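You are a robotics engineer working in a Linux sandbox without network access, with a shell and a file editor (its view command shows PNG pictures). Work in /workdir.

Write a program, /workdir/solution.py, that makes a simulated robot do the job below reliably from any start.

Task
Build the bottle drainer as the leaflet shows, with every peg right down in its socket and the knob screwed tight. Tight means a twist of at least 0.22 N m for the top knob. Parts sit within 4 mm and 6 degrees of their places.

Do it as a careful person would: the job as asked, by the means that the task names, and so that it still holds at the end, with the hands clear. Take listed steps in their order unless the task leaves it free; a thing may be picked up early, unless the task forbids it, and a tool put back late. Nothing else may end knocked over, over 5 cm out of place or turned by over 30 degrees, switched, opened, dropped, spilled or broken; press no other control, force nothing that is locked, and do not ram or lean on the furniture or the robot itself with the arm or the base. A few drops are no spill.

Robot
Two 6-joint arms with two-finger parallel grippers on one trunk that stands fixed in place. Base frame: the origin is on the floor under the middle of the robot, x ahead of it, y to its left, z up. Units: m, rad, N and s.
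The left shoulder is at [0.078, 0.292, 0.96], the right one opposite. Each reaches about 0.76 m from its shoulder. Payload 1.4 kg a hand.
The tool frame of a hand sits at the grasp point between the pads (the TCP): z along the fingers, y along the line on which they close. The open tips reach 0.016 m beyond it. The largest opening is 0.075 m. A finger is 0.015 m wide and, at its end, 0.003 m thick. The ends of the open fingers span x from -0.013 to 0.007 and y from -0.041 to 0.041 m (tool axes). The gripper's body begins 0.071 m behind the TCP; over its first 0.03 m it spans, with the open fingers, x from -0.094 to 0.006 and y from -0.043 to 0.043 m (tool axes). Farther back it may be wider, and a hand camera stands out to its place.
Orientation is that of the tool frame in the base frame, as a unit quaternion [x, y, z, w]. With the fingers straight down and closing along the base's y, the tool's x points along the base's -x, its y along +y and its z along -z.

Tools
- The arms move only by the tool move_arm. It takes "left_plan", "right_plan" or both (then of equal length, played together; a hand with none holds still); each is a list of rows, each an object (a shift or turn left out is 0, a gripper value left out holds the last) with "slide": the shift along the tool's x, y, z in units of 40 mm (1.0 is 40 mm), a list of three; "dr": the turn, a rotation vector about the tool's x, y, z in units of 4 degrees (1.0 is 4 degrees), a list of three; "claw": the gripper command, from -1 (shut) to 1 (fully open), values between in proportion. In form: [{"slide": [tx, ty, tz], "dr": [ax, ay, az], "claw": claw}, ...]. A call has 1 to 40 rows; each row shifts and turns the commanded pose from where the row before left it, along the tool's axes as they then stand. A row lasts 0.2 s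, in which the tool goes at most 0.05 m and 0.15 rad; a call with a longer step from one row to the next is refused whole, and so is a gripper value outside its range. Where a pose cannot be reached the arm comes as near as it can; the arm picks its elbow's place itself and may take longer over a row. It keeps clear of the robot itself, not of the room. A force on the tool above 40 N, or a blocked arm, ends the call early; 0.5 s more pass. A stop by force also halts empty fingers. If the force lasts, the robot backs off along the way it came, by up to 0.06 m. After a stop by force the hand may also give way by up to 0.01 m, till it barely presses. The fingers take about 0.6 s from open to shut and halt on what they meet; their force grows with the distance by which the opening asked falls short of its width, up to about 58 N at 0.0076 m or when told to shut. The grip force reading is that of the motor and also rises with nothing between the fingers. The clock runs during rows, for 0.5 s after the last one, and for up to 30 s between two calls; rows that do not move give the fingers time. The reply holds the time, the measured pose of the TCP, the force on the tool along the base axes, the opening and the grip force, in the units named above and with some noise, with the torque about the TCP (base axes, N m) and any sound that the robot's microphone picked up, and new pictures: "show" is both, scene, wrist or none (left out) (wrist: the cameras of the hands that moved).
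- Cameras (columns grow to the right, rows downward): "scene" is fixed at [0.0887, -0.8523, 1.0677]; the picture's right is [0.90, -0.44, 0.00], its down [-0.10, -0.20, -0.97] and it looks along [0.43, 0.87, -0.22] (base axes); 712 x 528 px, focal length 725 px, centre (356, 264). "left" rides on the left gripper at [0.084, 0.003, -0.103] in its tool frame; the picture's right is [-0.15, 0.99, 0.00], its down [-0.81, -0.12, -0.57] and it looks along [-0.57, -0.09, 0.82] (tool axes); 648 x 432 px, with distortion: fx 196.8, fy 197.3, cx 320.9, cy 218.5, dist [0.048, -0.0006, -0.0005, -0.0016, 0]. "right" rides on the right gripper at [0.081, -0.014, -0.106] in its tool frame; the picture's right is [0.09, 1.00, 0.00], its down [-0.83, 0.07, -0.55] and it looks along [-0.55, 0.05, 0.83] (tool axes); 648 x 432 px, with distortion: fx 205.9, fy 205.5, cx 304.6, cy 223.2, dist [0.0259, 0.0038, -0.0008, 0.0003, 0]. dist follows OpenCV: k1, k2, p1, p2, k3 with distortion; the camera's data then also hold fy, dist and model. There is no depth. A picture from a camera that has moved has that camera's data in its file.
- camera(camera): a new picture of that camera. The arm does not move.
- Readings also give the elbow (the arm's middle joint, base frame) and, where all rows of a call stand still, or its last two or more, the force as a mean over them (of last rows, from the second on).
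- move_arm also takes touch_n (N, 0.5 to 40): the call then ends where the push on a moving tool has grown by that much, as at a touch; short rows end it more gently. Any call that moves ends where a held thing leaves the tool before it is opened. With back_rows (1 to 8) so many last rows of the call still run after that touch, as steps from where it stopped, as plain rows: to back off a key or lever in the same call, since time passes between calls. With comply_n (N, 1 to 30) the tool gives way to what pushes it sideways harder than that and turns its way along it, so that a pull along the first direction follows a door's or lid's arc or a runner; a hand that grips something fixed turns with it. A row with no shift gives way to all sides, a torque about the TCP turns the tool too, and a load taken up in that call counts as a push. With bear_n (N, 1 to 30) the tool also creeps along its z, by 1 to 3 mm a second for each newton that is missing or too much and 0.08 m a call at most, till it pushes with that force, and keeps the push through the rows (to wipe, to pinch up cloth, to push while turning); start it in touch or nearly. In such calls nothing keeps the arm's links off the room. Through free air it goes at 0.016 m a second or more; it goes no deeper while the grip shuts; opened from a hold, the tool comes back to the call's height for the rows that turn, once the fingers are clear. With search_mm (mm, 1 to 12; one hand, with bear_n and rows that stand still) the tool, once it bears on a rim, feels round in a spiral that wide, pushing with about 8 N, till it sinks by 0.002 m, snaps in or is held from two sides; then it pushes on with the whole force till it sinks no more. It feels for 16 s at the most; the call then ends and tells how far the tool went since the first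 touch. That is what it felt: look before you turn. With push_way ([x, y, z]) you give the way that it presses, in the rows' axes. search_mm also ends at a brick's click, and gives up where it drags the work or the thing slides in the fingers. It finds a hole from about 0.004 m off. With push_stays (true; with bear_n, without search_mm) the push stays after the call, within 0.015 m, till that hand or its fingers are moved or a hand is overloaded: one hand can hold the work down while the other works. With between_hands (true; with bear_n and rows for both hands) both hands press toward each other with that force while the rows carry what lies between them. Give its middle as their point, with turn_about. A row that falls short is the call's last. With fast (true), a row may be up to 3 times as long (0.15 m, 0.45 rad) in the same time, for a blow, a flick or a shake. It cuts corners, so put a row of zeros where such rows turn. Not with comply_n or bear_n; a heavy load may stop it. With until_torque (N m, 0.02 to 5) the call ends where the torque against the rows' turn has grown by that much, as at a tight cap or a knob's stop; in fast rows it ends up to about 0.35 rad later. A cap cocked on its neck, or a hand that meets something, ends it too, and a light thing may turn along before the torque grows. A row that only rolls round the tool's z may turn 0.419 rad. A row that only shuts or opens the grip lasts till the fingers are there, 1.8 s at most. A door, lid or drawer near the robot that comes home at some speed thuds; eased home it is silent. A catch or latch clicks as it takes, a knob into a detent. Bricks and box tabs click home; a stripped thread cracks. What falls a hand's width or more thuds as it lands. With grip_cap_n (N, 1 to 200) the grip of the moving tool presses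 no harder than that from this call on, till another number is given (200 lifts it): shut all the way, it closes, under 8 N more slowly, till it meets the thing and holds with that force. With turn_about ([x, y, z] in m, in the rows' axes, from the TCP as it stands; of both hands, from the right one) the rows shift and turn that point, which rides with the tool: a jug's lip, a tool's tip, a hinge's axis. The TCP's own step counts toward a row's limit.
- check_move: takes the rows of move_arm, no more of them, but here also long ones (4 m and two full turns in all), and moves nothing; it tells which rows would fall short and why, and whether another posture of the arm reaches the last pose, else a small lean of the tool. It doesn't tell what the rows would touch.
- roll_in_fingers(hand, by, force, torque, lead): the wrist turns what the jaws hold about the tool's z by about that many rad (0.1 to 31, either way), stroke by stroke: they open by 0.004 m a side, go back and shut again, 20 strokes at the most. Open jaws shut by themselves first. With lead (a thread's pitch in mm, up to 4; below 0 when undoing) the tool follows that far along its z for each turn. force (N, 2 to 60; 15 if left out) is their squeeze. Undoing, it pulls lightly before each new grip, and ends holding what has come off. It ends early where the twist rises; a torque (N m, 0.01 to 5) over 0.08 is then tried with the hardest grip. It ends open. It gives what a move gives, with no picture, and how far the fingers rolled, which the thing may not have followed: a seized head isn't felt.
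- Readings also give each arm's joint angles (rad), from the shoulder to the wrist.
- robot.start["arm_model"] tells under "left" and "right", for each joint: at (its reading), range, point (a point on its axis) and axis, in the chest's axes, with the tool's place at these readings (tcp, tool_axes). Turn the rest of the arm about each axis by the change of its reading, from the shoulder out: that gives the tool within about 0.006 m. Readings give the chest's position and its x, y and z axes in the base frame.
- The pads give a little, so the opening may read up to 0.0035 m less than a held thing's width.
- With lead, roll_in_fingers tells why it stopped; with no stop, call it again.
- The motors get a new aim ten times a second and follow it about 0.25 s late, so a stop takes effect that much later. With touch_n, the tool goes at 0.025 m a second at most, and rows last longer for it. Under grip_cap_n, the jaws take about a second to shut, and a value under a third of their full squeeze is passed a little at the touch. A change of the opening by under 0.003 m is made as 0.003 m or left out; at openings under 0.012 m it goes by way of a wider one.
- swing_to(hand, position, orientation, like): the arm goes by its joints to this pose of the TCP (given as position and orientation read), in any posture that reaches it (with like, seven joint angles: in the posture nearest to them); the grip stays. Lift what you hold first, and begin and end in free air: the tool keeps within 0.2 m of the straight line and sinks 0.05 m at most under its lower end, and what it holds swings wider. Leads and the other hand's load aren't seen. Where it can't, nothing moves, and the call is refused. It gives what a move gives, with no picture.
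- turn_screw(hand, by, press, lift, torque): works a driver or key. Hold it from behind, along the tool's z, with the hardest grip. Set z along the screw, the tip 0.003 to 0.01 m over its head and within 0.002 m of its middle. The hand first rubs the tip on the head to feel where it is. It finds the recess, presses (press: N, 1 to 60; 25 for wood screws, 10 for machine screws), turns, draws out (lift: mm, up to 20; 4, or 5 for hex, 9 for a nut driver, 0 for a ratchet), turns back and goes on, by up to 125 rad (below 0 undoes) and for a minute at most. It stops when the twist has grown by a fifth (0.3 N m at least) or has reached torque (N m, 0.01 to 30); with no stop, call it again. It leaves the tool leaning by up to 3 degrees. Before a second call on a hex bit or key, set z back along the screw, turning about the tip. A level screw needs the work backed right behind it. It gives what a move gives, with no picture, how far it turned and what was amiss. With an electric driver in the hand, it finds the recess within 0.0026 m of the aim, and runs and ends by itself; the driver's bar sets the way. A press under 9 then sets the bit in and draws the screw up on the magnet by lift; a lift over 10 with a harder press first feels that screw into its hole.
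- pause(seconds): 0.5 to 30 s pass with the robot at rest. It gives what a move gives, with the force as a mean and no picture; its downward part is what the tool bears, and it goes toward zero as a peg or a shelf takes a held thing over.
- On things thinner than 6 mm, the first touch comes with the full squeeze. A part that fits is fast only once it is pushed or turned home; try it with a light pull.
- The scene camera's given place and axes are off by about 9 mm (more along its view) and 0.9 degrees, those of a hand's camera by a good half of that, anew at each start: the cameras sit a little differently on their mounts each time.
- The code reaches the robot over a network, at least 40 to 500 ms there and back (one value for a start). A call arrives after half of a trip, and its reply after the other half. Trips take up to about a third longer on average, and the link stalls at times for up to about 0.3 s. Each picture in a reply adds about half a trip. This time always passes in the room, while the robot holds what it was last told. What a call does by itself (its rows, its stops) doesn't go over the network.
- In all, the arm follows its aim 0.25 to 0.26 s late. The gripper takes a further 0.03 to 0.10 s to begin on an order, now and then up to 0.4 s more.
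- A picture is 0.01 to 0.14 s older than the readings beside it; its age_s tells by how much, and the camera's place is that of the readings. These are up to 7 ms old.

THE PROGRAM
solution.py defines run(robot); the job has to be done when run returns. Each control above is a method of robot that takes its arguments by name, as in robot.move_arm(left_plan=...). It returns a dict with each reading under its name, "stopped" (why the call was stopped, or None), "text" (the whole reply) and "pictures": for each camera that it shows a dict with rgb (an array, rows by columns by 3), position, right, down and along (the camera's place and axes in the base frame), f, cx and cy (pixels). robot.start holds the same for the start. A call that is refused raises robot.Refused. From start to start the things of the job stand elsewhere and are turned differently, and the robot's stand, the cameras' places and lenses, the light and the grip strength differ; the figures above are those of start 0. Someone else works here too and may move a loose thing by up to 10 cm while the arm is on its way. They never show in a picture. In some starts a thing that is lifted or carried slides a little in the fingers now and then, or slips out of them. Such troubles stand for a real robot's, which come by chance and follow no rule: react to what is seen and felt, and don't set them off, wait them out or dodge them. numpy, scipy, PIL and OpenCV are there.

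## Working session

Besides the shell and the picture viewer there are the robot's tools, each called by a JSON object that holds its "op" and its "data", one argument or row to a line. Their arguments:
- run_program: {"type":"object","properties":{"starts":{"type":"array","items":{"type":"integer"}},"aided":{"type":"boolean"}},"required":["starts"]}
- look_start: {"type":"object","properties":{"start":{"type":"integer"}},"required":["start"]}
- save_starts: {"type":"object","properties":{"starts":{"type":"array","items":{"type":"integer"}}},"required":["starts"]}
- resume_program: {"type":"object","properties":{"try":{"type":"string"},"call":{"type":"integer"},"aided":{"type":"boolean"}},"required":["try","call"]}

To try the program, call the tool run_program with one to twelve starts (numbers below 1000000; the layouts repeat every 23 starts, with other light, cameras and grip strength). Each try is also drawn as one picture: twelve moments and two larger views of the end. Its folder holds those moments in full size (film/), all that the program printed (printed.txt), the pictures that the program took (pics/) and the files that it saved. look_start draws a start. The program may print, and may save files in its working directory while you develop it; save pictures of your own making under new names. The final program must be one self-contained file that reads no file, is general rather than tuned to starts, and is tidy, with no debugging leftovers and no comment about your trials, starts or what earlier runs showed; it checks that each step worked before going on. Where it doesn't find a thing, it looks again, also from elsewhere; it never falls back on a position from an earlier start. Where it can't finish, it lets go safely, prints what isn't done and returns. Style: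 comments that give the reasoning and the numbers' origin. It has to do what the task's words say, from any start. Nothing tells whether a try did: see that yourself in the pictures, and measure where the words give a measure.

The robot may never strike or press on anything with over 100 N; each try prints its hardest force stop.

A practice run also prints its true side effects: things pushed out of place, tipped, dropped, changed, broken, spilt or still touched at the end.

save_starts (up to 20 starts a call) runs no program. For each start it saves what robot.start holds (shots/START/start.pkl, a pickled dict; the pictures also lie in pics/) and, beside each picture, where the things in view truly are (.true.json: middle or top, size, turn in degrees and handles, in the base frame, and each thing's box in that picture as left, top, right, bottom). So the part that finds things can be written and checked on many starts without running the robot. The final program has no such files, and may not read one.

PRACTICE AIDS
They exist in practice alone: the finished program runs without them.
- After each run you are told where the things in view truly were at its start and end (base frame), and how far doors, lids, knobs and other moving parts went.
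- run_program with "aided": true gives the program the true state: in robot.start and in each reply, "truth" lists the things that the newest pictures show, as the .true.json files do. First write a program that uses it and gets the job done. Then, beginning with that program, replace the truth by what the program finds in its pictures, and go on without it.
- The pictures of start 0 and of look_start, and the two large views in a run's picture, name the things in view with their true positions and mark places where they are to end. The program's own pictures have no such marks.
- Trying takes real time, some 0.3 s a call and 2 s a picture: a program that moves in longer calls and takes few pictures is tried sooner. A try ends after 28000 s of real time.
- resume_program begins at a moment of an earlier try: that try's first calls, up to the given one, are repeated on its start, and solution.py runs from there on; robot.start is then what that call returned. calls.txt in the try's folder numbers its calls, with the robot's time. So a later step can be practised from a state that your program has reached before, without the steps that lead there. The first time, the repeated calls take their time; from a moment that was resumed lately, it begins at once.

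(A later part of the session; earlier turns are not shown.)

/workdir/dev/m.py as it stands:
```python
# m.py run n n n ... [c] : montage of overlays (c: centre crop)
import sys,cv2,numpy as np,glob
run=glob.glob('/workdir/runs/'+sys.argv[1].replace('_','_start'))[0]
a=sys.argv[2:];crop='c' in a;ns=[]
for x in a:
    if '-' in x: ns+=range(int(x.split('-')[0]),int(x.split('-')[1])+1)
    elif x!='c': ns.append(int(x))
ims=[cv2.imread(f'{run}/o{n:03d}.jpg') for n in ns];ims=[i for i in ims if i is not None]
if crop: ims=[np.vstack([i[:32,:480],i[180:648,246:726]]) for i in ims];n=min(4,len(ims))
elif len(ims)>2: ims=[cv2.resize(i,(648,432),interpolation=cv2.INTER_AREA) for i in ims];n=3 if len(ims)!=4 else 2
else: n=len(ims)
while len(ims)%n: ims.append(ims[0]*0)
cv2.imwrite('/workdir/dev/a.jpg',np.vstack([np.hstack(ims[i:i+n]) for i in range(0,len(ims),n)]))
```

```bash
cd /workdir; cp dev/final_v2.py solution.py; grep -vE "cand |near \[|push " runs/038_start47/dbg.txt | cut -c1-200 | head -190
```

```text
LAG -1 -0.644 -0.194 1.826 1.115 1.632 0.082 -1.0 -1.0 1.0 1.0 -1.0 -1.0 -3.4 -18.6 19.8 -3.8 -8.5 -11.5 0.028 -6.1 -16.9 18.9 -1.7 -8.4 -11.1 -0.8 -0.0 -0.6 3.6 -4.9 -2.2 0.0 -4.3 -14.1 -24.6 7.3 0.0
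LAG 1 0.31 0.28 1.665 0.608 1.419 -0.232 1.0 1.0 -1.0 -1.0 -1.0 -1.0 7.9 14.3 -9.0 -11.2 -2.4 -6.7 0.028 9.4 14.3 -12.7 -9.6 -4.3 -3.4 0.4 1.5 0.1 -1.9 -1.9 -0.8 0.0 -21.3 -7.2 1.4 -15.2 0.0 0.0
P1 c3 t708 right look_at<track_down<fetch [-0.1 -0.8 -0.1] dis 0.68/654 gre 0.69/417 red 0.49/80 spa 0.69/30 rac 0.77/184 rac 0.88/42 peg 0.77/27 peg 0.88/44 peg 0.86/21 peg 0.85/54 peg 0.87/45 z 0.71
   likeliest peg [-8]
   in a hole? 0.12 43
LAG 1 0.245 0.047 2.114 0.351 1.37 -0.304 -1.0 -1.0 1.0 -1.0 -1.0 -1.0 -3.5 -15.2 14.4 -17.2 -12.1 -6.5 0.028 0.2 -11.9 7.5 -11.2 -3.5 -3.4 0.5 1.3 0.0 -2.4 -2.2 -0.7 0.0 -21.5 -6.3 2.0 -15.6 -0.0 0.0
P2 c5 t712 right look_at<seek<track_down [0.1 0.2 0.2] dis 0.68/473 gre 0.68/302 red 0.45/81 spa 0.63/18 kno 0.56/34 rac 0.73/165 rac 0.86/166 peg 0.84/29 peg 0.79/29 peg 0.53/3 peg 0.79/46 peg 0.88/3
LAG 1 0.059 0.221 1.897 0.574 1.073 -0.887 -1.0 1.0 -1.0 1.0 -1.0 -1.0 -1.0 12.1 -11.3 6.2 -3.6 -2.9 0.028 -0.9 10.9 -8.1 4.0 -6.1 -3.1 0.4 1.1 -0.1 -1.5 -2.3 -0.2 0.0 -21.9 -5.3 1.5 -14.9 0.0 0.0
P3 c7 t716 right look_at<seek<track_down [-0.2  0.2 -0. ] dis 0.64/483 gre 0.61/302 red 0.39/59 rac 0.64/82 peg 0.73/35 peg 0.67/29 peg 0.72/32 peg 0.83/19 peg 0.87/20 z 0.7190 s 1.033
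LAG 1 0.613 0.209 1.908 0.541 1.953 0.712 1.0 -1.0 1.0 -1.0 1.0 1.0 5.9 -9.8 0.8 -4.5 10.6 8.3 0.028 8.0 -12.1 5.6 -9.0 13.3 8.3 0.4 1.1 -0.1 -1.8 -2.3 -0.3 0.0 -21.8 -5.6 1.6 -13.7 0.0 0.0
P4 c9 t722 right look_at<seek<track_down [ 0.  -0.1  0.2] dis 0.70/591 gre 0.68/383 red 0.56/183 spa 0.71/37 kno 0.71/10 rac 0.82/290 rac 0.81/216 peg 0.78/40 peg 0.76/26 peg 0.75/40 peg 0.78/46 peg 0
   fallen 3 1.96 [ 0.517 -0.154  0.797] [-0.512 -0.633  0.581]
   fallen fit 0.9 40 [ 0.516 -0.175  0.807] [-0.434 -0.667  0.659]
   costs [np.float64(0.4)] ('right', 40)
LAG 1 0.076 0.203 2.59 -0.867 1.405 0.866 -1.0 1.0 1.0 -1.0 -1.0 1.0 0.8 11.1 13.7 -23.2 -0.3 10.3 0.028 -0.6 12.2 7.4 -11.1 -4.1 6.4 0.6 1.1 -0.0 -1.7 -1.8 -0.4 0.0 -22.1 -5.6 1.2 -12.8 0.0 0.0
P5 c11 t730 right confirm<grasp<take [ 0.8  0.5 -0.1] dis 0.73/437 gre 0.69/144 kno 0.68/13 rac 0.79/258 peg 0.87/15 peg 0.76/73 peg 0.73/101 z 0.7192 s 1.033
LAG 1 0.039 0.468 2.584 -1.155 1.314 0.88 -1.0 1.0 -1.0 -1.0 -1.0 1.0 -2.1 15.0 -8.6 -15.1 -7.2 1.2 0.028 -0.3 12.4 -9.8 -12.6 -3.5 6.9 0.3 1.1 0.1 -1.4 -2.2 -0.8 0.0 -21.6 -2.6 -2.3 -12.8 -0.0 0.0
P6 c13 t733 right confirm<close_in<grasp [-0.4 -0.3  0. ] dis 0.65/472 gre 0.74/231 kno 0.70/11 rac 0.81/212 peg 0.90/54 peg 0.80/67 peg 0.31/104 z 0.7192 s 1.033
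TROUBLE peg the peg is not where it was P 6 c 13 confirm<close_in<grasp<take<fetch<fill<<lambda><persist
LAG 1 0.077 0.203 2.59 -0.864 1.398 0.866 1.0 -1.0 -1.0 1.0 1.0 -1.0 11.2 -13.0 -7.4 2.6 20.4 -8.3 0.028 9.0 -11.0 -9.3 4.3 13.9 -6.7 0.2 1.0 -0.1 -1.9 -2.3 -0.4 0.0 -21.3 -4.3 -1.5 -13.5 -0.0 0.0
LAG 1 0.4 0.299 1.643 0.626 1.676 0.213 1.0 1.0 -1.0 1.0 1.0 -1.0 10.8 10.8 -7.9 5.4 13.5 -5.9 0.028 8.4 13.5 -10.0 6.9 14.1 -4.5 0.2 1.0 -0.1 -2.3 -2.4 -0.8 0.0 -21.3 -3.6 -2.3 -14.1 -0.0 0.0
P7 c16 t742 right look_at<track_down<fetch [-0.2  0.1 -0.1] dis 0.69/692 gre 0.69/450 red 0.53/149 spa 0.76/43 kno 0.44/30 rac 0.79/308 rac 0.78/194 peg 0.57/26 peg 0.85/46 peg 0.86/9 peg 0.86/63 peg 
   likeliest peg [-9]
   in a hole? 0.11 50
LAG 1 0.428 0.106 2.014 0.433 1.658 0.175 1.0 -1.0 1.0 -1.0 -1.0 -1.0 9.8 -15.1 12.4 -15.9 -3.8 -4.1 0.028 9.6 -13.3 8.8 -11.2 -3.6 -4.0 0.0 1.1 -0.1 -2.3 -2.6 -0.4 0.0 -21.4 -4.6 -1.4 -13.1 -0.0 0.0
P8 c18 t746 right look_at<seek<track_down [ 0.1 -0.2  0.2] dis 0.69/569 gre 0.70/362 red 0.43/94 spa 0.69/24 kno 0.63/21 rac 0.79/260 rac 0.83/236 peg 0.90/27 peg 0.81/39 peg 0.78/17 peg 0.82/50 peg 0
LAG 1 0.101 0.24 1.844 0.612 1.134 -0.824 -1.0 1.0 -1.0 1.0 -1.0 -1.0 -0.6 10.6 -9.8 6.3 -5.3 -5.1 0.028 -0.6 9.7 -5.9 3.1 -5.1 -3.1 -0.0 1.1 -0.2 -2.2 -2.8 -0.4 0.0 -21.4 -4.5 -1.6 -12.9 -0.0 0.0
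P9 c20 t751 right look_at<seek<track_down [-0.2  0.3 -0. ] dis 0.66/463 gre 0.63/309 red 0.38/54 rac 0.61/89 rac 0.93/44 peg 0.78/34 peg 0.77/27 peg 0.77/33 peg 0.91/20 peg 0.88/26 z 0.7192 s 1.033
LAG 1 0.577 0.266 1.804 0.629 1.916 0.726 1.0 1.0 -1.0 -0.0 1.0 1.0 13.0 12.4 -9.9 -5.8 16.6 11.1 0.028 8.9 13.6 -11.1 -0.8 14.1 9.0 0.0 1.1 -0.1 -2.2 -2.7 -0.2 0.0 -21.3 -4.9 -1.5 -12.8 -0.0 0.0
P10 c22 t756 right look_at<seek<track_down [-0.  -0.1  0.1] dis 0.73/612 gre 0.72/394 red 0.57/193 spa 0.75/40 kno 0.44/9 rac 0.79/246 rac 0.80/212 peg 0.78/41 peg 0.88/21 peg 0.77/43 peg 0.88/44 peg 
   fallen 3 2.1 [ 0.499 -0.166  0.813] [-0.456 -0.619  0.639]
   fallen fit 0.91 46 [ 0.506 -0.17   0.811] [-0.382 -0.705  0.651]
   costs [np.float64(0.4)] ('right', 40)
LAG 1 0.042 0.192 2.601 -0.871 1.299 0.82 -1.0 1.0 1.0 -1.0 -1.0 1.0 3.4 9.5 14.1 -18.4 0.2 14.3 0.028 0.5 10.7 11.1 -14.8 -3.1 6.1 -0.1 1.3 -0.1 -2.3 -2.9 -0.1 0.0 -21.0 -6.0 -1.0 -12.3 -0.0 0.0
P11 c24 t764 right confirm<grasp<take [ 1.1  0.7 -0.1] dis 0.64/474 gre 0.70/177 kno 0.64/18 rac 0.77/252 peg 0.91/23 peg 0.76/68 peg 0.28/101 z 0.7193 s 1.033
TROUBLE peg the peg is not where it was P 11 c 24 confirm<grasp<take<fetch<fill<<lambda><persist
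LAG 1 0.234 0.332 1.595 0.7 1.236 -0.588 1.0 1.0 -1.0 1.0 -1.0 -1.0 10.9 11.1 -8.8 4.3 0.3 -3.8 0.028 9.9 10.6 -6.4 3.8 -4.6 -2.9 -0.2 1.5 0.0 -1.6 -3.0 -0.5 0.0 -20.9 -4.7 -1.5 -11.7 -0.0 0.0
P12 c26 t770 right look_at<track_down<fetch [ 0.3 -0.5 -0.2] dis 0.72/614 gre 0.68/418 red 0.33/35 spa 0.62/13 rac 0.71/119 peg 0.81/33 peg 0.81/44 peg 0.79/39 peg 0.88/48 peg 0.89/40 z 0.7193 s 1.033
   likeliest peg [-6]
   in a hole? 0.14 35
LAG 1 0.561 0.1 2.06 0.399 1.861 0.487 1.0 -1.0 1.0 -1.0 1.0 1.0 10.5 -8.9 4.4 -7.3 15.9 10.0 0.028 10.9 -12.3 7.7 -10.0 15.6 10.4 -0.2 1.5 0.1 -2.1 -3.2 -0.5 0.0 -20.8 -4.8 -1.6 -10.1 -0.0 0.0
P13 c28 t775 right look_at<seek<track_down [0.  0.1 0. ] dis 0.67/601 gre 0.67/379 red 0.54/131 spa 0.72/26 kno 0.62/13 rac 0.84/337 rac 0.82/233 peg 0.82/35 peg 0.82/33 peg 0.71/35 peg 0.87/48 peg 0.
LAG 1 0.142 0.079 2.097 0.364 1.216 -0.545 -1.0 -1.0 1.0 -0.0 -1.0 -1.0 -0.3 -18.5 9.5 -0.3 -4.5 -3.8 0.028 1.3 -15.3 11.5 -5.2 -3.2 -2.3 -0.0 1.6 0.1 -2.2 -3.0 -0.5 0.0 -20.8 -4.6 -1.6 -10.4 -0.0 0.0
P14 c30 t780 right look_at<seek<track_down [-0.1  0.5  0.1] dis 0.67/464 gre 0.63/315 red 0.49/24 spa 0.47/18 kno 0.81/9 rac 0.75/127 rac 0.86/105 peg 0.77/33 peg 0.85/22 peg 0.62/17 peg 0.79/39 peg 0
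LAG 1 0.685 0.371 1.696 0.75 2.075 1.061 1.0 1.0 -1.0 1.0 1.0 1.0 8.4 17.0 -21.0 16.9 14.6 14.0 0.028 9.5 15.2 -13.9 11.4 14.4 10.9 -0.1 1.4 0.3 -2.1 -3.1 -0.5 0.0 -20.7 -5.2 -1.4 -10.4 -0.0 0.0
P15 c32 t785 right look_at<seek<track_down [-0.3 -0.4  0.1] dis 0.72/647 gre 0.71/410 red 0.64/225 kno 0.78/9 rac 0.87/124 rac 0.80/176 peg 0.80/49 peg 0.88/14 peg 0.80/45 peg 0.72/38 peg 0.86/54 z 0.
   fallen 3 2.26 [ 0.502 -0.171  0.817] [-0.452 -0.713  0.536]
   fallen fit 0.91 43 [ 0.505 -0.171  0.811] [-0.273 -0.79   0.607]
   costs [np.float64(0.4)] ('right', 40)
LAG 1 -0.055 0.256 2.528 -0.819 1.068 0.791 -1.0 1.0 1.0 -1.0 -1.0 -1.0 0.2 8.4 10.8 -18.7 -1.0 -3.3 0.028 0.9 8.7 10.9 -12.8 -2.2 -5.9 0.0 1.5 0.5 -2.2 -3.0 -0.9 0.0 -20.8 -5.4 -1.3 -11.2 -0.0 0.0
P16 c34 t795 right confirm<grasp<take [ 0.5  0.4 -0. ] dis 0.63/527 gre 0.71/209 kno 0.68/22 rac 0.76/225 peg 0.88/22 peg 0.79/62 peg 0.31/96 z 0.7193 s 1.033
TROUBLE peg the peg is not where it was P 16 c 34 confirm<grasp<take<fetch<fill<<lambda><persist
LAG 1 0.441 0.34 1.581 0.691 1.787 0.435 1.0 1.0 -1.0 1.0 1.0 -1.0 8.9 12.1 -10.2 8.9 17.2 -5.1 0.028 9.5 13.7 -12.3 9.0 14.8 -3.3 0.1 1.5 0.6 -1.9 -3.3 -1.1 0.0 -20.7 -4.3 -2.2 -10.5 -0.0 0.0
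P17 c36 t801 right look_at<track_down<fetch [-0.3 -0.2 -0.2] dis 0.67/758 gre 0.70/520 red 0.57/185 spa 0.77/52 kno 0.48/17 rac 0.84/226 rac 0.82/238 peg 0.77/31 peg 0.86/48 peg 0.91/35 peg 0.83/65 pe
   likeliest peg [-10]
   in a hole? 0.12 53
LAG 1 0.426 0.311 1.676 0.716 1.691 0.346 -1.0 -1.0 1.0 1.0 -1.0 -1.0 1.5 -11.4 4.3 4.0 -6.5 -2.6 0.028 -0.3 -16.4 7.0 8.8 -3.5 -3.0 0.1 1.3 0.6 -2.2 -3.5 -1.2 0.0 -20.8 -4.2 -1.6 -11.2 -0.0 0.0
P18 c38 t804 right look_at<seek<track_down [0.4 1.  0. ] dis 0.68/642 gre 0.66/398 red 0.50/146 spa 0.74/38 kno 0.51/22 rac 0.80/322 rac 0.81/245 peg 0.76/24 peg 0.79/34 peg 0.76/22 peg 0.77/51 peg 0.
LAG 1 0.228 0.327 1.662 0.735 1.323 -0.571 -1.0 1.0 -1.0 1.0 -1.0 -1.0 -1.7 10.9 -9.5 6.8 -9.6 0.1 0.028 0.3 11.7 -9.4 5.2 -4.4 -2.1 0.3 1.6 0.4 -1.9 -3.4 -0.9 0.0 -20.3 -4.7 -2.6 -9.8 -0.0 0.0
P19 c40 t808 right look_at<seek<track_down [ 0.1 -0.2 -0.3] dis 0.71/469 gre 0.68/333 red 0.18/3 rac 0.68/126 rac 0.89/73 peg 0.85/29 peg 0.81/18 peg 0.78/26 peg 0.90/39 peg 0.90/38 z 0.7193 s 1.033
LAG 1 0.356 0.117 2.022 0.769 1.892 1.052 1.0 -1.0 1.0 0.0 1.0 1.0 12.8 -8.5 0.3 2.5 12.4 17.0 0.028 10.9 -12.7 6.7 1.0 13.4 13.5 0.2 1.6 0.4 -1.4 -3.2 -1.1 0.0 -20.3 -4.6 -2.3 -11.3 -0.0 0.0
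P20 c42 t814 right look_at<seek<track_down [ 0.  -0.2  0.3] dis 0.70/795 gre 0.72/505 kno 0.50/10 rac 0.80/128 peg 0.72/43 peg 0.86/53 peg 0.79/64 peg 0.91/45 peg 0.83/22 z 0.7193 s 1.033
   fallen 3 1.83 [ 0.495 -0.173  0.817] [ 0.683 -0.728  0.067]
LAG 1 0.372 0.604 1.197 1.056 1.607 0.304 1.0 1.0 -1.0 1.0 -1.0 -1.0 6.4 17.1 -18.1 11.7 -7.5 -3.3 0.028 9.4 16.2 -14.5 9.6 -5.4 -1.9 0.3 1.9 0.5 -1.3 -3.0 -1.2 0.0 -20.4 -4.8 -2.3 -10.4 -0.0 0.0
P21 c44 t821 right look_at<seek<track_down [-0.3 -0.7 -0.4] dis 0.68/711 gre 0.68/434 red 0.56/168 spa 0.76/49 kno 0.51/18 rac 0.82/337 rac 0.83/252 peg 0.70/28 peg 0.84/37 peg 0.86/23 peg 0.85/58 peg
   fallen 4 2.37 [ 0.464 -0.171  0.848] [-0.62   0.744  0.248]
   fallen fit 0.22 20 [ 0.493 -0.193  0.825] [-0.564  0.294  0.814]
   way knob 2.4 1.0
   way red hub 1.9 1.7
   way spacer 0.4 0.4
   costs [np.float64(0.5)] ('right', 25)
LAG 1 -0.217 0.595 1.489 0.545 1.461 -0.204 -1.0 -1.0 1.0 -1.0 -1.0 -1.0 -2.4 -22.4 15.2 -11.9 -1.1 -0.1 0.028 -0.7 -22.5 12.2 -13.2 -6.1 -2.2 0.5 1.7 0.6 -1.1 -2.9 -1.3 0.0 -20.5 -4.6 -2.3 -10.2 -0.0
P22 c46 t829 right confirm<grasp<take [ 0.3 -0.2  0.5] dis 0.88/131 red 0.38/2 kno 0.61/32 rac 0.91/203 peg 0.88/47 z 0.7192 s 1.033
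LAG 1 -0.219 0.659 1.58 0.394 1.471 -0.199 -0.0 1.0 1.0 -1.0 1.0 0.0 -1.1 9.5 13.9 -11.0 11.6 11.4 0.028 3.9 11.5 12.9 -13.3 12.7 4.6 0.3 1.5 0.5 -1.5 -2.4 -1.8 0.0 -20.0 -5.3 -2.9 -10.4 -0.0 0.0
P23 c48 t833 right confirm<close_in<grasp [-0.4  0.3 -0.5] dis 0.84/77 red 0.62/8 kno 0.52/34 rac 0.88/256 peg 0.91/4 z 0.7193 s 1.033
   at grasp [-0.7 -0.4  0.2]
   shut 0.0119 0.0134
LAG 1 -0.221 0.597 1.491 0.542 1.475 -0.194 0.0 -1.0 -1.0 1.0 0.0 0.0 -0.8 -25.3 -6.7 7.9 7.7 6.6 0.0119 3.7 -24.1 -6.2 3.6 3.3 4.6 0.2 1.5 0.6 -1.3 -2.4 -1.9 0.0 -20.0 -4.9 -2.8 -10.4 -0.0 0.17
P24 c51 t838 right watch<lift<fetch [ 0.1 -0.   0.3] dis 0.86/111 kno 0.61/30 rac 0.90/144 peg 0.84/28 peg 0.90/63 z 0.7192 s 1.033
   in hand [43.3  0.1 91.7] [-0.425 -0.001 -0.905] x [ 0.2  0.1 -0.2 -1.1  2.7  0.5] gap 0.0119
   second try 1 False [56.927  0.905] [65.218  0.976]
LAG 1 0.004 0.478 1.724 0.353 0.981 0.223 1.0 1.0 1.0 -1.0 -1.0 1.0 7.6 4.5 17.7 -14.7 -5.5 16.0 0.0119 8.9 8.9 11.2 -14.8 -6.4 12.3 0.0 1.4 0.8 -1.3 -2.2 -2.0 0.0 -20.2 -4.9 -2.6 -10.5 -0.0 0.16
P25 c53 t843 right watch<enter<fill [-0.3 -0.5 -0.2] dis 0.69/723 gre 0.71/507 red 0.44/40 spa 0.64/41 kno 0.53/57 rac 0.77/191 rac 0.79/153 peg 0.89/42 peg 0.80/54 peg 0.88/63 peg 0.79/46 peg 0.92/31
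   in hand [43.2  0.1 91.9] [-0.422 -0.001 -0.906] x [ 0.   0.1 -0.1 -1.1  0.3  0.5] gap 0.0119
   second try 1 False [57.48   0.883] [63.563  0.953]
   at 30 [ 0.5  1.7 30.2]
LAG 1 0.032 0.497 1.761 0.269 0.991 0.255 1.0 1.0 1.0 -1.0 1.0 1.0 8.9 12.4 13.6 -1.4 15.3 10.6 0.0119 8.6 7.9 12.6 -14.8 12.2 12.5 -0.3 1.3 0.9 -1.2 -2.0 -2.6 0.0 -19.9 -4.8 -2.7 -10.4 -0.0 0.15
   tip 9.6
P26 c55 t847 right watch<enter<fill [-0.4 -0.1 -0.2] dis 0.68/700 gre 0.71/482 red 0.43/45 spa 0.68/41 kno 0.48/34 rac 0.77/196 rac 0.79/151 peg 0.83/50 peg 0.79/52 peg 0.71/76 peg 0.80/45 peg 0.95/23
   in hand [57.6  0.  83.5] [-0.566 -0.001 -0.825] x [-0.3 -0.1  0.1 -0.2 -2.4  0.1] gap 0.0119
   second try 1 False [54.223  0.704] [61.083  0.764]
TROUBLE peg the peg may have slid in the fingers P 26 c 55 watch<enter<fill<<lambda><persist
LAG 1 -0.002 0.476 1.727 0.354 0.977 0.22 -1.0 -1.0 -1.0 1.0 -1.0 -1.0 -0.2 -23.7 -8.3 9.9 -3.6 0.7 0.0119 -1.3 -23.5 -5.7 4.0 -5.6 -1.5 -0.4 1.2 0.7 -1.6 -1.2 -2.5 0.0 -19.6 -4.6 -2.7 -8.9 -0.0 0.11
LAG 1 0.924 0.045 2.069 0.334 1.557 0.009 1.0 -1.0 1.0 -1.0 1.0 1.0 11.2 -5.3 -1.1 -5.7 14.9 9.5 0.0119 9.8 -11.7 2.1 -5.4 15.4 11.5 -0.4 1.3 0.9 -1.7 -0.9 -2.7 0.0 -19.5 -4.7 -2.4 -8.8 -0.0 0.1
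LAG -1 0.866 -0.711 2.497 0.421 1.573 0.031 1.0 -1.0 1.0 -1.0 0.0 -0.0 7.2 -10.0 20.0 -17.9 7.3 -7.4 0.028 11.6 -6.9 11.6 -13.7 7.7 -2.0 -0.7 -0.2 -0.7 3.7 -4.9 -2.6 0.0 -5.0 -14.2 -24.7 7.6 0.0 0.0
P27 c59 t864 left cross_check<fill<<lambda> [-0.4  0.2 -0.1] dis 0.56/421 gre 0.51/242 red 0.62/149 rac 0.81/181 rac 0.81/56 peg 0.56/30 peg 0.47/12 peg 0.78/56 peg 0.62/23 peg 0.19/25 peg 0.71/32 z 0
   likeliest peg [0, 2, 27, 27, 27, -4, -7]
   crossed 0.78 56 [ 0.4 -0.  -0.2] [ 0.1 -0.3  0. ]
P28 c60 t864 right cross_check<fill<<lambda> [0.1 0.4 0.1] dis 0.63/724 gre 0.64/460 red 0.45/113 spa 0.49/16 rac 0.72/160 peg 0.63/55 peg 0.74/58 peg 0.94/64 peg 0.69/41 peg 0.75/46 peg 0.71/33 z 0.7
   in hand [43.  -0.2 91.8] [-0.419  0.002 -0.908] x [ 16.4  -0.3  -6.1   1.3 171.   -6.6] gap 0.0119
LAG -1 -0.635 -0.198 1.833 1.108 1.627 0.089 -1.0 1.0 -1.0 1.0 -0.0 0.0 -5.7 1.0 -2.8 -0.4 -3.1 1.6 0.028 -5.9 -0.3 1.7 -3.3 -2.1 -4.1 -0.6 0.0 -1.0 3.4 -5.1 -2.6 0.0 -8.5 -11.0 -21.8 7.8 0.0 0.0
LAG 1 -0.001 0.447 1.769 0.323 1.0 0.276 -1.0 1.0 -1.0 -1.0 -1.0 1.0 -0.1 9.2 -2.8 -14.9 -3.0 13.0 0.0119 -0.2 8.4 -6.8 -12.8 -4.7 12.6 -0.3 1.6 0.7 -1.9 -0.9 -2.3 0.0 -19.4 -5.0 -2.2 -8.9 -0.0 0.1
P29 c63 t880 right watch<enter<fill [-0.   0.6  0.1] dis 0.68/715 gre 0.70/498 red 0.49/59 spa 0.63/40 kno 0.49/57 rac 0.82/175 rac 0.80/155 peg 0.89/39 peg 0.79/54 peg 0.88/65 peg 0.79/47 peg 0.90/29
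   in hand [43.2 -0.1 91.8] [-0.42   0.002 -0.907] x [ 16.6  -0.2  -6.2   1.3 172.2  -5.4] gap 0.0119
   at 30 [-1.4  2.2 31.4]
LAG 1 0.03 0.461 1.825 0.219 1.019 0.318 1.0 1.0 1.0 -1.0 1.0 1.0 11.7 12.0 14.4 -2.7 18.2 10.6 0.0119 9.7 8.7 12.3 -13.1 14.1 12.4 -0.4 1.6 0.5 -2.0 -0.8 -2.4 0.0 -19.6 -4.7 -2.3 -8.4 -0.0 0.09
P30 c65 t883 right watch<enter<fill [-0.6 -0.8 -0.5] dis 0.65/728 gre 0.69/508 red 0.52/75 spa 0.61/31 kno 0.47/54 rac 0.81/173 rac 0.79/155 peg 0.69/48 peg 0.81/57 peg 0.85/64 peg 0.81/47 peg 0.96/22
   in hand [42.9 -0.1 91.9] [-0.417  0.001 -0.909] x [ 16.3  -0.2  -6.    0.6 168.7  -4. ] gap 0.0119
   at 10 [-1.1  5.8 13.3]
LAG 1 0.041 0.456 1.84 0.201 1.037 0.337 1.0 -0.0 1.0 -1.0 1.0 1.0 10.6 -17.4 20.5 -6.5 11.8 11.5 0.0119 10.1 -6.5 12.6 -12.1 15.0 12.1 -0.6 1.6 0.4 -2.4 -0.2 -2.2 0.0 -19.5 -4.4 -2.2 -7.5 -0.0 0.06
LAG 1 0.043 0.458 1.857 0.175 1.037 0.342 1.0 1.0 1.0 -1.0 -0.0 0.0 11.8 10.5 8.7 11.0 6.1 9.8 0.0119 10.1 7.6 14.4 -11.9 5.5 5.2 -1.0 1.7 0.5 -2.2 0.1 -2.0 0.0 -19.3 -3.7 -2.4 -9.6 -0.0 0.06
LAG 1 0.045 0.463 1.85 0.185 1.037 0.342 0.0 1.0 -1.0 1.0 -0.0 0.0 13.1 10.2 -0.5 13.1 10.6 10.3 0.0119 5.4 7.5 -5.4 7.5 5.7 5.1 -1.1 1.7 0.7 -2.4 0.9 -1.8 0.0 -19.2 -3.6 -2.1 -10.2 -0.0 0.04
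   in [-0.1  5.6  1. ] [-0.3  1.2  0.3] [-0.3 -1.2  1.6]
   in [-0.2  6.   0.4] [-0.1  1.   0.2] [-1.9 -0.3  1. ]
   in [-0.5  6.3 -0.6] [-0.3  1.1  0.2] [-0.8 -2.6  3.6]
   in [-0.6  6.4 -0.9] [-0.3  1.1  0.2] [-0.1 -3.4  4.3]
TROUBLE peg the peg did not go in P 30 c 74 enter<fill<<lambda><persist
LAG 1 -0.001 0.431 1.791 0.314 1.007 0.281 -1.0 -1.0 -1.0 1.0 -1.0 -1.0 1.7 -20.3 -1.9 -1.6 -4.1 2.8 0.0119 0.8 -23.8 -3.9 7.0 -3.2 -1.1 -1.3 1.9 0.5 -2.5 1.4 -1.8 0.0 -19.3 -3.3 -1.5 -10.8 -0.0 0.02
LAG 1 0.923 0.049 2.068 0.34 1.552 0.009 1.0 -1.0 1.0 1.0 1.0 -1.0 13.6 -5.5 -1.7 5.7 20.0 -2.6 0.0119 12.3 -7.9 2.0 11.9 15.3 0.4 -1.1 2.2 0.0 -2.1 1.2 -2.1 0.0 -19.1 -3.3 -1.4 -10.8 -0.0 0.02
LAG -1 0.868 -0.71 2.502 0.417 1.573 0.033 1.0 -1.0 1.0 -1.0 0.0 -0.0 8.0 -12.3 25.8 -22.1 4.8 -11.2 0.028 9.7 -7.3 13.2 -14.6 6.3 -2.9 -0.5 0.0 -0.8 3.3 -5.2 -2.4 0.0 -7.5 -11.3 -21.9 7.8 0.0 0.0
P31 c78 t917 left cross_check<fill<<lambda> [-0.   0.4 -0.1] dis 0.64/418 gre 0.64/246 red 0.61/149 rac 0.80/185 rac 0.82/52 peg 0.65/31 peg 0.00/0 peg 0.85/56 peg 0.81/31 peg 0.81/24 peg 0.71/33 z 0.
   likeliest peg [2, 1, 31, 31, 31, -3, -7]
   crossed 0.86 56 [-0.4 -0.  -0.1] [0.1 0.2 0. ]
P32 c79 t917 right cross_check<fill<<lambda> [-0.1  0.1 -0. ] dis 0.68/725 gre 0.70/448 red 0.47/113 spa 0.53/16 rac 0.72/157 peg 0.86/44 peg 0.83/50 peg 0.94/64 peg 0.74/32 peg 0.88/48 peg 0.74/38 z 
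   in hand [43.  -0.3 91.8] [-0.421  0.003 -0.907] x [ 16.7  -0.2  -6.2   0.5 179.1  -6.7] gap 0.0119
LAG -1 -0.639 -0.201 1.838 1.103 1.627 0.091 -1.0 1.0 -1.0 1.0 -0.0 0.0 -2.3 5.1 -8.1 4.1 -5.2 -1.5 0.028 -6.6 0.1 2.0 -4.1 -3.0 -4.3 -0.4 0.2 -1.3 2.9 -5.7 -2.6 0.0 -10.3 -8.1 -19.7 8.1 0.0 0.0
LAG 1 0.006 0.325 1.988 0.112 0.993 0.22 -1.0 1.0 1.0 -1.0 -1.0 1.0 1.1 8.6 14.0 -17.4 -5.7 12.6 0.0119 2.8 8.5 13.8 -13.7 -1.6 13.6 -0.7 2.5 0.0 -2.4 0.1 -1.9 0.0 -18.7 -2.8 -1.6 -9.8 -0.0 0.03
P33 c82 t933 right watch<enter<fill [0.3 0.9 0.2] dis 0.68/701 gre 0.71/482 red 0.49/64 spa 0.64/17 kno 0.53/54 rac 0.81/158 rac 0.80/154 peg 0.88/64 peg 0.80/26 peg 0.68/64 peg 0.72/44 peg 0.84/45 pe
   in hand [43.  -0.1 91.9] [-0.42   0.004 -0.908] x [ 16.7  -0.   -6.   -1.  177.5 -11.2] gap 0.0119
   at 30 [-0.   1.  30.4]
LAG 1 0.039 0.366 2.004 0.03 1.018 0.25 1.0 1.0 1.0 -1.0 1.0 1.0 9.7 9.1 19.4 -8.9 8.7 14.8 0.0119 12.2 9.3 13.4 -13.8 16.3 13.0 -0.7 2.4 -0.0 -2.0 -0.2 -1.6 0.0 -18.5 -3.1 -1.5 -10.1 -0.0 0.03
P34 c84 t936 right watch<enter<fill [-0.8 -1.2 -0.4] dis 0.67/726 gre 0.71/503 red 0.52/65 spa 0.64/20 kno 0.71/33 rac 0.81/152 rac 0.79/153 peg 0.84/72 peg 0.82/26 peg 0.59/64 peg 0.78/45 peg 0.77/40
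   in hand [43.2  0.  91.9] [-0.422  0.001 -0.907] x [ 16.9   0.1  -6.1  -2.4 179.8  -6.8] gap 0.0119
   at 10 [ 0.3  7.  12.7]
LAG 1 0.043 0.371 2.012 0.005 1.013 0.255 1.0 1.0 1.0 -1.0 -1.0 1.0 14.3 7.4 18.9 1.1 -3.8 12.6 0.0119 11.7 8.6 14.6 -13.5 -3.2 13.0 -1.0 2.3 0.0 -1.1 0.3 -1.4 0.0 -18.3 -3.0 -1.1 -12.2 -0.0 0.02
LAG 1 0.047 0.371 2.017 -0.004 1.019 0.264 1.0 0.0 1.0 1.0 0.0 0.0 15.0 11.3 17.5 18.7 6.3 6.9 0.0119 12.2 -6.9 15.5 4.7 6.1 6.3 -1.4 2.5 0.1 -1.1 1.0 -1.1 0.0 -18.4 -2.4 -0.6 -12.6 -0.0 0.01
LAG 1 0.054 0.372 2.021 -0.016 1.021 0.262 1.0 0.0 1.0 1.0 -0.0 -1.0 11.2 13.9 15.3 25.0 -3.7 -2.9 0.0119 12.7 -7.8 15.9 6.6 6.7 -0.6 -1.7 2.6 0.3 -1.4 1.7 -0.9 0.0 -18.1 -2.6 0.3 -13.1 -0.0 -0.0
   in [-4.8  8.4  3.3] [-0.5  1.4  0.5] [-2.5 -0.5  2.1]
   in [-5.5  9.3  1.7] [-0.4  1.4  0.6] [-0.9 -1.   1.3]
   in [-5.4  9.6  0.7] [-0.5  1.6  0.9] [-1.1 -1.5  0.7]
   in [-5.6 10.3 -0.9] [-0.3  1.6  0.9] [-0.4 -0.6  1.5]
TROUBLE peg the peg did not go in P 34 c 93 enter<fill<<lambda><persist
LAG 1 0.006 0.32 1.99 0.115 0.991 0.216 -1.0 -1.0 -1.0 1.0 -1.0 -1.0 -0.4 -18.7 -7.8 6.4 -5.8 3.4 0.0119 2.3 -23.2 -3.0 8.3 -3.2 -0.7 -2.0 2.5 0.4 -1.4 2.4 -0.7 0.0 -17.8 -3.2 1.1 -13.6 -0.0 -0.01
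LAG 1 0.924 0.052 2.065 0.342 1.556 0.01 1.0 0.0 1.0 -1.0 1.0 -1.0 12.5 16.2 0.7 -12.8 13.6 -3.5 0.0119 12.3 3.3 1.9 -3.8 13.4 0.9 -1.4 2.4 0.4 -0.6 2.5 -1.2 0.0 -17.5 -3.3 1.3 -13.3 -0.0 -0.01
LAG -1 0.862 -0.709 2.504 0.415 1.567 0.031 1.0 -1.0 1.0 -1.0 0.0 -0.0 11.0 -12.4 23.8 -21.1 9.0 -10.4 0.028 8.0 -7.0 14.5 -15.9 4.6 -3.8 -0.2 0.0 -0.8 2.6 -5.5 -2.5 0.0 -9.4 -7.3 -19.7 8.4 0.0 0.0
P35 c97 t971 left cross_check<fill<<lambda> [-0.1  0.1 -0.1] dis 0.65/419 gre 0.64/245 red 0.62/147 rac 0.82/190 rac 0.81/52 peg 0.64/31 peg 0.84/56 peg 0.85/30 peg 0.80/24 peg 0.76/33 z 0.7191 s 1.03
   likeliest peg [3, 2, 30, 30, 30, -5, -7]
   crossed 0.84 56 [-0.2 -0.  -0.3] [ 0.1 -0.2  0. ]
P36 c98 t971 right cross_check<fill<<lambda> [-0. -0. -0.] dis 0.66/725 gre 0.69/449 red 0.49/112 spa 0.62/16 rac 0.72/156 peg 0.82/44 peg 0.81/50 peg 0.93/64 peg 0.76/32 peg 0.82/47 peg 0.76/38 z 0.7
   in hand [42.9 -0.2 91.9] [-0.419  0.003 -0.908] x [ 16.3  -0.3  -6.    2.4 171.9  -1.2] gap 0.0119
LAG -1 -0.641 -0.199 1.834 1.106 1.627 0.089 -1.0 1.0 -1.0 1.0 -0.0 0.0 -0.0 3.5 -5.4 1.2 -4.5 0.7 0.028 -6.4 0.5 0.9 -3.3 -3.5 -3.9 -0.3 0.1 -1.1 2.4 -6.0 -2.6 0.0 -10.1 -5.7 -19.0 8.4 0.0 0.0
LAG 1 0.008 0.316 2.006 0.108 0.991 0.22 -1.0 1.0 1.0 -1.0 -1.0 1.0 1.3 11.7 11.6 -18.0 -4.9 14.4 0.0119 2.4 8.8 13.5 -11.1 -3.8 13.7 -1.0 2.7 0.2 -0.5 1.7 -0.6 0.0 -17.4 -3.0 1.1 -12.3 -0.0 -0.01
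P37 c101 t986 right watch<enter<fill [0.5 1.  0.3] dis 0.68/706 gre 0.70/472 red 0.48/66 spa 0.62/20 kno 0.58/56 rac 0.83/159 rac 0.80/152 peg 0.83/61 peg 0.82/25 peg 0.69/64 peg 0.72/43 peg 0.82/45 p
   in hand [42.9 -0.1 92. ] [-0.418  0.004 -0.908] x [ 16.3  -0.2  -5.9   1.4 170.5  -4.5] gap 0.0119
   at 30 [ 0.6 -4.2 29. ]
LAG 1 0.038 0.356 2.021 0.014 1.012 0.257 1.0 1.0 1.0 -1.0 1.0 1.0 13.2 14.1 16.9 -0.0 14.6 10.7 0.0119 12.3 10.6 12.4 -11.8 14.7 13.5 -0.7 2.6 -0.0 -0.3 1.4 -0.8 0.0 -17.3 -3.4 1.2 -12.3 -0.0 -0.01
P38 c103 t989 right watch<enter<fill [-0.9 -1.2 -0.5] dis 0.67/763 gre 0.71/503 red 0.47/68 spa 0.58/23 kno 0.71/32 rac 0.82/143 rac 0.79/152 peg 0.85/71 peg 0.82/26 peg 0.66/63 peg 0.70/45 peg 0.79/4
   in hand [42.4  0.  92.3] [-0.414  0.002 -0.91 ] x [ 15.9  -0.   -5.7   0.2 165.8  -2.8] gap 0.0119
   at 10 [-1.4  5.8 13.1]
LAG 1 0.045 0.359 2.022 0.008 1.012 0.253 1.0 1.0 0.0 1.0 -0.0 -0.0 14.4 20.7 15.0 21.3 7.6 2.0 0.0119 12.4 10.8 3.4 6.7 5.5 6.2 -1.0 2.6 -0.3 -0.6 2.3 -0.4 0.0 -17.4 -3.2 1.7 -12.8 -0.0 -0.02
LAG 1 0.049 0.364 2.023 -0.0 1.016 0.26 1.0 1.0 0.0 1.0 0.0 1.0 15.3 22.6 14.9 21.5 9.7 11.1 0.0119 12.7 12.3 1.9 8.0 5.7 12.7 -0.9 2.7 -0.5 -0.9 3.0 -0.0 0.0 -17.4 -3.5 2.5 -13.3 -0.0 -0.03
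LAG 1 0.051 0.372 2.023 -0.016 1.018 0.265 1.0 1.0 0.0 1.0 -0.0 0.0 16.1 20.0 14.7 30.5 4.6 8.1 0.0119 13.1 13.8 0.4 9.1 5.9 5.8 -0.7 2.9 -0.7 -1.1 3.7 0.2 0.0 -17.5 -3.8 3.2 -13.6 -0.0 -0.03
   in [-4.1  9.4  2.9] [-0.4  1.8  1. ] [-0.4 -0.7  1.7]
   in [-4.5 10.6  0.2] [-0.6  1.9  0.8] [-0.9  0.6  2.4]
   in [-4.8 11.  -0.7] [-0.4  2.1  1. ] [ 0.7 -1.4  1.2]
   in [-4.7 11.5 -1.7] [-0.4  2.1  1. ] [-1.6 -3.7  5.6]
TROUBLE peg the peg did not go in P 38 c 112 enter<fill<<lambda><persist
LAG 1 0.006 0.323 2.0 0.108 0.99 0.225 -1.0 -1.0 -1.0 1.0 -1.0 -1.0 2.5 -20.1 -8.7 6.8 -4.2 -3.0 0.0119 3.3 -15.1 -9.8 9.8 -3.2 -0.6 -0.6 3.0 -0.7 -1.3 4.4 0.5 0.0 -17.5 -3.9 3.8 -13.9 -0.0 -0.04
LAG 1 0.925 0.055 2.064 0.345 1.553 0.007 1.0 1.0 1.0 1.0 1.0 -1.0 10.8 19.0 -0.5 2.2 15.2 -1.8 0.0119 11.2 20.2 -0.0 13.5 11.1 -1.3 -0.8 2.8 -0.4 -1.4 3.7 0.7 0.0 -17.7 -3.8 3.3 -14.0 -0.0 -0.03
LAG -1 0.864 -0.716 2.513 0.415 1.567 0.03 1.0 -1.0 1.0 -1.0 0.0 -0.0 10.3 -9.1 21.2 -23.7 8.5 -9.9 0.028 8.1 -6.3 15.1 -17.2 4.8 -3.8 -0.0 -0.2 -0.9 2.3 -5.8 -2.5 0.0 -9.9 -5.2 -18.6 8.5 0.0 0.0
P39 c116 t1026 left cross_check<fill<<lambda> [ 0. -0. -0.] dis 0.66/415 gre 0.64/245 red 0.60/142 rac 0.81/194 rac 0.81/51 peg 0.72/31 peg 0.82/56 peg 0.79/30 peg 0.79/24 peg 0.68/33 z 0.7190 s 1.033
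   likeliest peg [4, 0, 29, 29, 30, -3, -6]
   crossed 0.83 56 [-0.2 -0.  -0.5] [ 0.4  0.2 -0.2]
P40 c117 t1026 right cross_check<fill<<lambda> [-0.  -0.2 -0. ] dis 0.67/724 gre 0.69/448 red 0.46/113 spa 0.53/16 rac 0.74/158 peg 0.85/44 peg 0.82/50 peg 0.94/64 peg 0.73/32 peg 0.87/47 peg 0.74/38 
   in hand [42.7 -0.2 91.8] [-0.417  0.004 -0.909] x [ -15.1   -0.2    8.3    0.5 -171.4   -3. ] gap 0.0119
LAG -1 -0.641 -0.199 1.833 1.109 1.627 0.093 -1.0 1.0 -1.0 1.0 -0.0 0.0 0.2 4.0 -5.4 -0.9 -4.1 -0.8 0.028 -5.2 0.6 0.4 -3.1 -3.4 -2.7 -0.1 -0.2 -1.1 2.1 -6.3 -2.6 0.0 -10.0 -4.2 -19.1 8.5 0.0 0.0
LAG 1 -0.301 0.398 1.765 0.476 1.559 -0.024 -1.0 1.0 -1.0 -0.0 1.0 -1.0 -0.6 8.0 -5.0 -3.3 7.7 4.3 0.0119 2.4 11.0 -5.4 0.4 14.4 -1.5 -0.4 2.9 -0.4 -1.1 2.6 0.4 0.0 -17.6 -3.7 2.7 -13.2 -0.0 -0.02
P41 c120 t1043 right watch<enter<set_down [-0.3  0.5 -0.3] dis 0.86/55 kno 0.65/34 rac 0.88/194 peg 0.89/64 z 0.7190 s 1.033
   in hand [43.  -0.3 91.7] [-0.419  0.004 -0.908] x [ -14.8   -0.3    8.2   -0.2 -168.5   -4.9] gap 0.0119
   at 30 [-1.2  0.6 29.3]
LAG 1 -0.304 0.428 1.81 0.412 1.553 -0.021 -0.0 1.0 1.0 -1.0 -0.0 1.0 1.4 4.7 18.3 -17.3 -1.1 17.8 0.0119 7.1 10.4 14.1 -8.1 3.5 13.2 -0.3 3.0 0.0 0.4 1.3 -0.1 0.0 -17.2 -3.7 3.9 -11.3 -0.0 -0.04
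P42 c122 t1046 right watch<enter<set_down [ 0.1 -0.   0.1] dis 0.83/50 kno 0.62/31 rac 0.87/199 peg 0.91/64 z 0.7190 s 1.033
   in hand [42.9 -0.3 91.9] [-0.418  0.004 -0.909] x [ -14.9   -0.3    8.4   -1.  -170.2   -5.5] gap 0.0119
   at 10 [2.4 1.4 8. ]
LAG 1 -0.298 0.425 1.825 0.391 1.557 -0.012 1.0 -1.0 1.0 -1.0 1.0 1.0 10.4 -7.9 8.2 -4.9 10.6 12.2 0.0119 12.3 -21.1 15.0 -9.2 12.7 14.0 -0.3 3.1 0.1 0.6 0.3 -0.7 0.0 -17.4 -4.2 4.5 -11.7 -0.0 -0.04
LAG 1 -0.3 0.43 1.826 0.379 1.557 -0.012 -0.0 1.0 0.0 -1.0 -0.0 0.0 5.3 12.6 -5.1 -1.8 9.1 -0.1 0.0119 6.6 12.2 3.4 -9.2 3.2 6.7 -0.0 2.8 -0.4 0.8 1.0 -0.7 0.0 -15.9 -6.0 4.9 -11.9 -0.0 -0.05
LAG 1 -0.3 0.438 1.826 0.375 1.557 -0.017 0.0 1.0 0.0 -1.0 -0.0 -1.0 6.4 8.9 2.5 1.3 8.5 1.0 0.0119 6.5 12.2 2.4 -7.9 3.1 -0.5 -0.1 2.7 -0.2 0.8 1.4 -0.6 0.0 -15.9 -5.9 4.8 -11.9 -0.0 -0.05
   in [-0.5 -0.2 -3. ] [ 0.  -0.2 -0.1] [ 0.4 -0.5  1.1]
   in [ 1.   0.2 -5.7] [ 0.  -0.2  0.1] [ 2.2  0.2 -1.2]
   in [ 0.6 -0.5 -5.5] [-0.1 -0.2 -0.1] [-1.4  0.1 -0.8]
```

```bash
cd /workdir; grep -vE "cand |near \[|LAG|in hand" runs/038_start47/dbg.txt | cut -c1-170 | sed -n '/^P42/,$p' | head -80; cd dev; python m.py 038_47 4 5 6 11
```

```text
P42 c122 t1046 right watch<enter<set_down [ 0.1 -0.   0.1] dis 0.83/50 kno 0.62/31 rac 0.87/199 peg 0.91/64 z 0.7190 s 1.033
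   at 10 [2.4 1.4 8. ]
   in [-0.5 -0.2 -3. ] [ 0.  -0.2 -0.1] [ 0.4 -0.5  1.1]
   in [ 1.   0.2 -5.7] [ 0.  -0.2  0.1] [ 2.2  0.2 -1.2]
   in [ 0.6 -0.5 -5.5] [-0.1 -0.2 -0.1] [-1.4  0.1 -0.8]
   in [-0.4  0.5 -8.5] [ 0.1 -0.1 -0.2] [-0.3 -0.9  0.4]
   lowered [  0.1  -0.3 -23.4] 23.8 [-0.8 -0.3  3.8]
P43 c132 t1060 right release<set_down<fill [-0.1 -0.3  0. ] dis 0.74/30 kno 0.51/23 rac 0.86/287 z 0.7190 s 1.033
   vs truth dis [-0.1  1.1  1.1] -3.2; gre [-0.4  0.9  1. ] -0.1; red [-0.   1.4  0.1] -0.1; peg [-0.4  1.2  0.5]; peg [-0.9  1.8  0.8]; peg [-0.8  0.8  0.7]; peg [-0.4  
   likeliest peg [43, 39, 40, 39, 37, 40]
   proud 1.2 0.85 79 1.0
TROUBLE peg the peg couldn't be fitted as it sat in the fingers P 43 c 133 fill<<lambda><persist
P44 c135 t1068 right look_at<track_down<fetch [ 0.1  0.  -0. ] dis 0.70/747 gre 0.71/504 red 0.58/197 spa 0.77/58 kno 0.55/14 rac 0.84/180 rac 0.81/259 peg 0.80/26 peg 0.
   likeliest peg [-11]
   in a hole? 0.09 54
P45 c137 t1071 right look_at<seek<track_down [ 0.   0.9 -0.3] dis 0.70/634 gre 0.68/396 red 0.49/131 spa 0.69/38 kno 0.50/36 rac 0.76/258 rac 0.80/184 peg 0.73/25 peg 0.8
P46 c139 t1076 right look_at<seek<track_down [-0.6  0.5 -0.2] dis 0.68/495 gre 0.66/358 red 0.48/87 spa 0.62/13 rac 0.74/62 peg 0.79/39 peg 0.80/41 peg 0.82/31 peg 0.88/4
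P47 c141 t1081 right look_at<seek<track_down [-0.2 -0.2  0.1] dis 0.69/715 gre 0.69/451 red 0.58/199 spa 0.79/60 kno! 0.28/15 rac 0.80/268 rac 0.82/237 peg 0.68/27 peg 0.
   fallen 3 1.81 [ 0.423 -0.165  0.889] [-0.452  0.577  0.68 ]
P48 c143 t1087 right look_at<seek<track_down [-0.2  0.3 -0.1] dis 0.70/792 gre 0.71/570 red 0.66/159 kno 0.61/32 rac 0.71/26 rac 0.84/219 peg 0.86/64 peg 0.85/51 peg 0.90
   fallen 4 2.87 [ 0.475 -0.164  0.807] [ 0.426  0.627 -0.652]
   fallen fit 0.73 39 [ 0.473 -0.16   0.812] [-0.491 -0.709  0.568]
   costs [np.float64(0.6)] ('right', 40)
P49 c145 t1098 right confirm<grasp<take [ 0.6  0.1 -0. ] dis 0.77/523 gre 0.76/216 kno 0.65/9 rac 0.82/190 peg 0.90/50 peg 0.79/58 peg 0.84/87 z 0.7190 s 1.033
P50 c147 t1102 right confirm<close_in<grasp [-1.2 -0.6  0.2] dis 0.60/607 gre 0.43/300 rac 0.84/131 peg 0.20/85 peg 0.61/55 peg 0.80/91 z 0.7189 s 1.033
   at grasp [ 5.1 -1.1 -8.7]
P51 c150 t1106 right confirm<close_in<grasp [-0.5 -0.6  0.1] dis 0.61/576 gre 0.48/304 rac 0.83/120 peg 0.31/82 peg 0.65/55 peg 0.84/93 z 0.7189 s 1.033
   at grasp [-0.3  0.2  0.8]
   shut 0.0123 0.0134
P52 c154 t1113 right watch<lift<fetch [ 0.5  0.1 -0. ] dis 0.77/466 gre 0.76/242 kno 0.64/10 rac 0.83/204 peg 0.92/53 peg 0.74/40 peg 0.64/78 z 0.7189 s 1.033
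   second try 1 False [48.053  0.574] [57.262  0.691]
P53 c157 t1127 left cross_check<fill<<lambda> [-0.   0.1 -0. ] dis 0.69/449 gre 0.66/253 red 0.60/181 spa 0.87/71 kno 0.47/6 rac 0.87/270 rac 0.73/104 peg 0.80/33 peg 0.8
   likeliest peg [3, -1, 39, 39, 39, 0, -5]
   crossed 0.88 68 [-0.4 -0.  -0.9] [ 0.  -1.9  0. ]
P54 c158 t1127 right cross_check<fill<<lambda> [ 0.1 -0.3 -0.1] dis 0.70/731 gre 0.71/461 red 0.46/113 spa 0.59/16 rac 0.73/159 peg 0.78/44 peg 0.83/56 peg 0.96/73 peg 0.
P55 c161 t1141 right watch<enter<fill [0.6 0.6 0.3] dis 0.70/743 gre 0.74/507 red 0.46/80 spa 0.65/43 kno 0.63/46 rac 0.85/109 rac 0.83/149 peg 0.88/65 peg 0.75/27 peg 0.
   at 30 [ 0.  -1.2 29.6]
P56 c163 t1144 right watch<enter<fill [-1.  -0.9 -0.5] dis 0.68/763 gre 0.73/512 red 0.44/81 spa 0.66/30 kno 0.70/44 rac 0.81/123 rac 0.83/153 peg 0.91/69 peg 0.70/29 peg
   at 10 [ 1.1  0.5 10.7]
   in [ 0.9 -1.6 -2.6] [-0.3 -0.1 -0.1] [ 0.4 -1.7  0.6]
   in [ 0.5 -0.8 -3.9] [-0.2 -0.1  0.1] [-0.3 -0.2  1.1]
   in [ 0.  -0.3 -5.2] [-0.  -0.1  0.2] [-0.2 -0.4  0.8]
   in [-0.7  0.5 -6.1] [0.1 0.1 0.1] [-0.5 -1.5  2. ]
   push 4 [-1.5  0.7 -7.2] 28.9 [-0.6 -0.2  6.2]
   push 7 [-1.9  0.7 -9.2] 28.9 [-0.2 -1.   8. ]
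   push 10 [ -2.1   0.4 -13.7] 28.9 [-1.4  0.6  7.5]
   push 13 [ -0.3  -6.2 -21.8] 28.9 [-1.1  0.1 11.5]
   push 13 [ -0.9  -4.9 -26.2] 28.9 [-1.3 -1.7 12.7]
   push 16 [ -1.9  -4.9 -32.1] 28.9 [-0.5  0.1 17.8]
   push 16 [ -2.8  -2.8 -32.8] 28.9 [ 0.1 -2.  20.2]
P57 c182 t1177 right release<fill<<lambda> [-0.2 -0.7 -0.1] dis 0.70/841 gre 0.72/552 red 0.47/46 spa 0.60/30 kno 0.75/27 rac 0.72/183 rac 0.78/149 peg 0.85/78 peg 0.71/2
   vs truth dis [0.2 1.3 0.9] -0.5; gre [-0.1  0.9  0.8] -0.4; red [ 0.2  1.1 -0. ] -0.5; peg [-0.7  0.8  0.4]; peg [-0.4  1.   0.6]; peg [-0.7  0.4  0.6]; peg [-0.7  1.4
   likeliest peg [37, 33, 32, 32, 30, 29]
   proud -0.8 0.8 74 0.6
done peg 1181.1
P58 c185 t1185 right look_at<inspect<<lambda> [-0.  -0.4  0.1] dis 0.73/804 gre 0.76/550 red 0.44/84 spa 0.63/32 rac 0.78/254 peg 0.93/45 peg 0.84/57 peg 0.90/71 peg 0.80
   likeliest peg [43, 36, 34, 33, 33, 33]
   proud -0.6 0.9 71 0.7
   likeliest peg [31, 30, 30, 28, 28, 26]
   proud 0.0 0.83 58 0.7
   likeliest peg [0, 0, 0, 0, 0, 0]
   proud -0.0 0.0 0 4.0
   likeliest peg [32, 33, 29, 29, 26, 26]
   proud 0.4 0.9 54 0.9
   likeliest peg [35, 30, 29, 29, 28, 27]
   proud 0.1 0.8 69 0.6
   likeliest peg [29, 29, 29, 29, 22, 28]
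   proud -0.3 0.93 46 1.8
P59 c188 t1199 left look_at<inspect<<lambda> [-0.1 -0.2  0.3] dis 0.77/881 gre 0.76/602 red 0.72/37 kno 0.57/9 rac 0.81/179 peg 0.84/80 peg 0.87/63 peg 0.84/63 peg 0.92/4
   likeliest peg [35, 34, 32, 32, 31, 29]
   proud -0.2 0.85 63 0.7
   likeliest peg [43, 38, 37, 35, 36, 36]
   proud -0.2 0.84 81 0.6
done insp 1199.1
done peg 1199.1
done clear 1207.3
```

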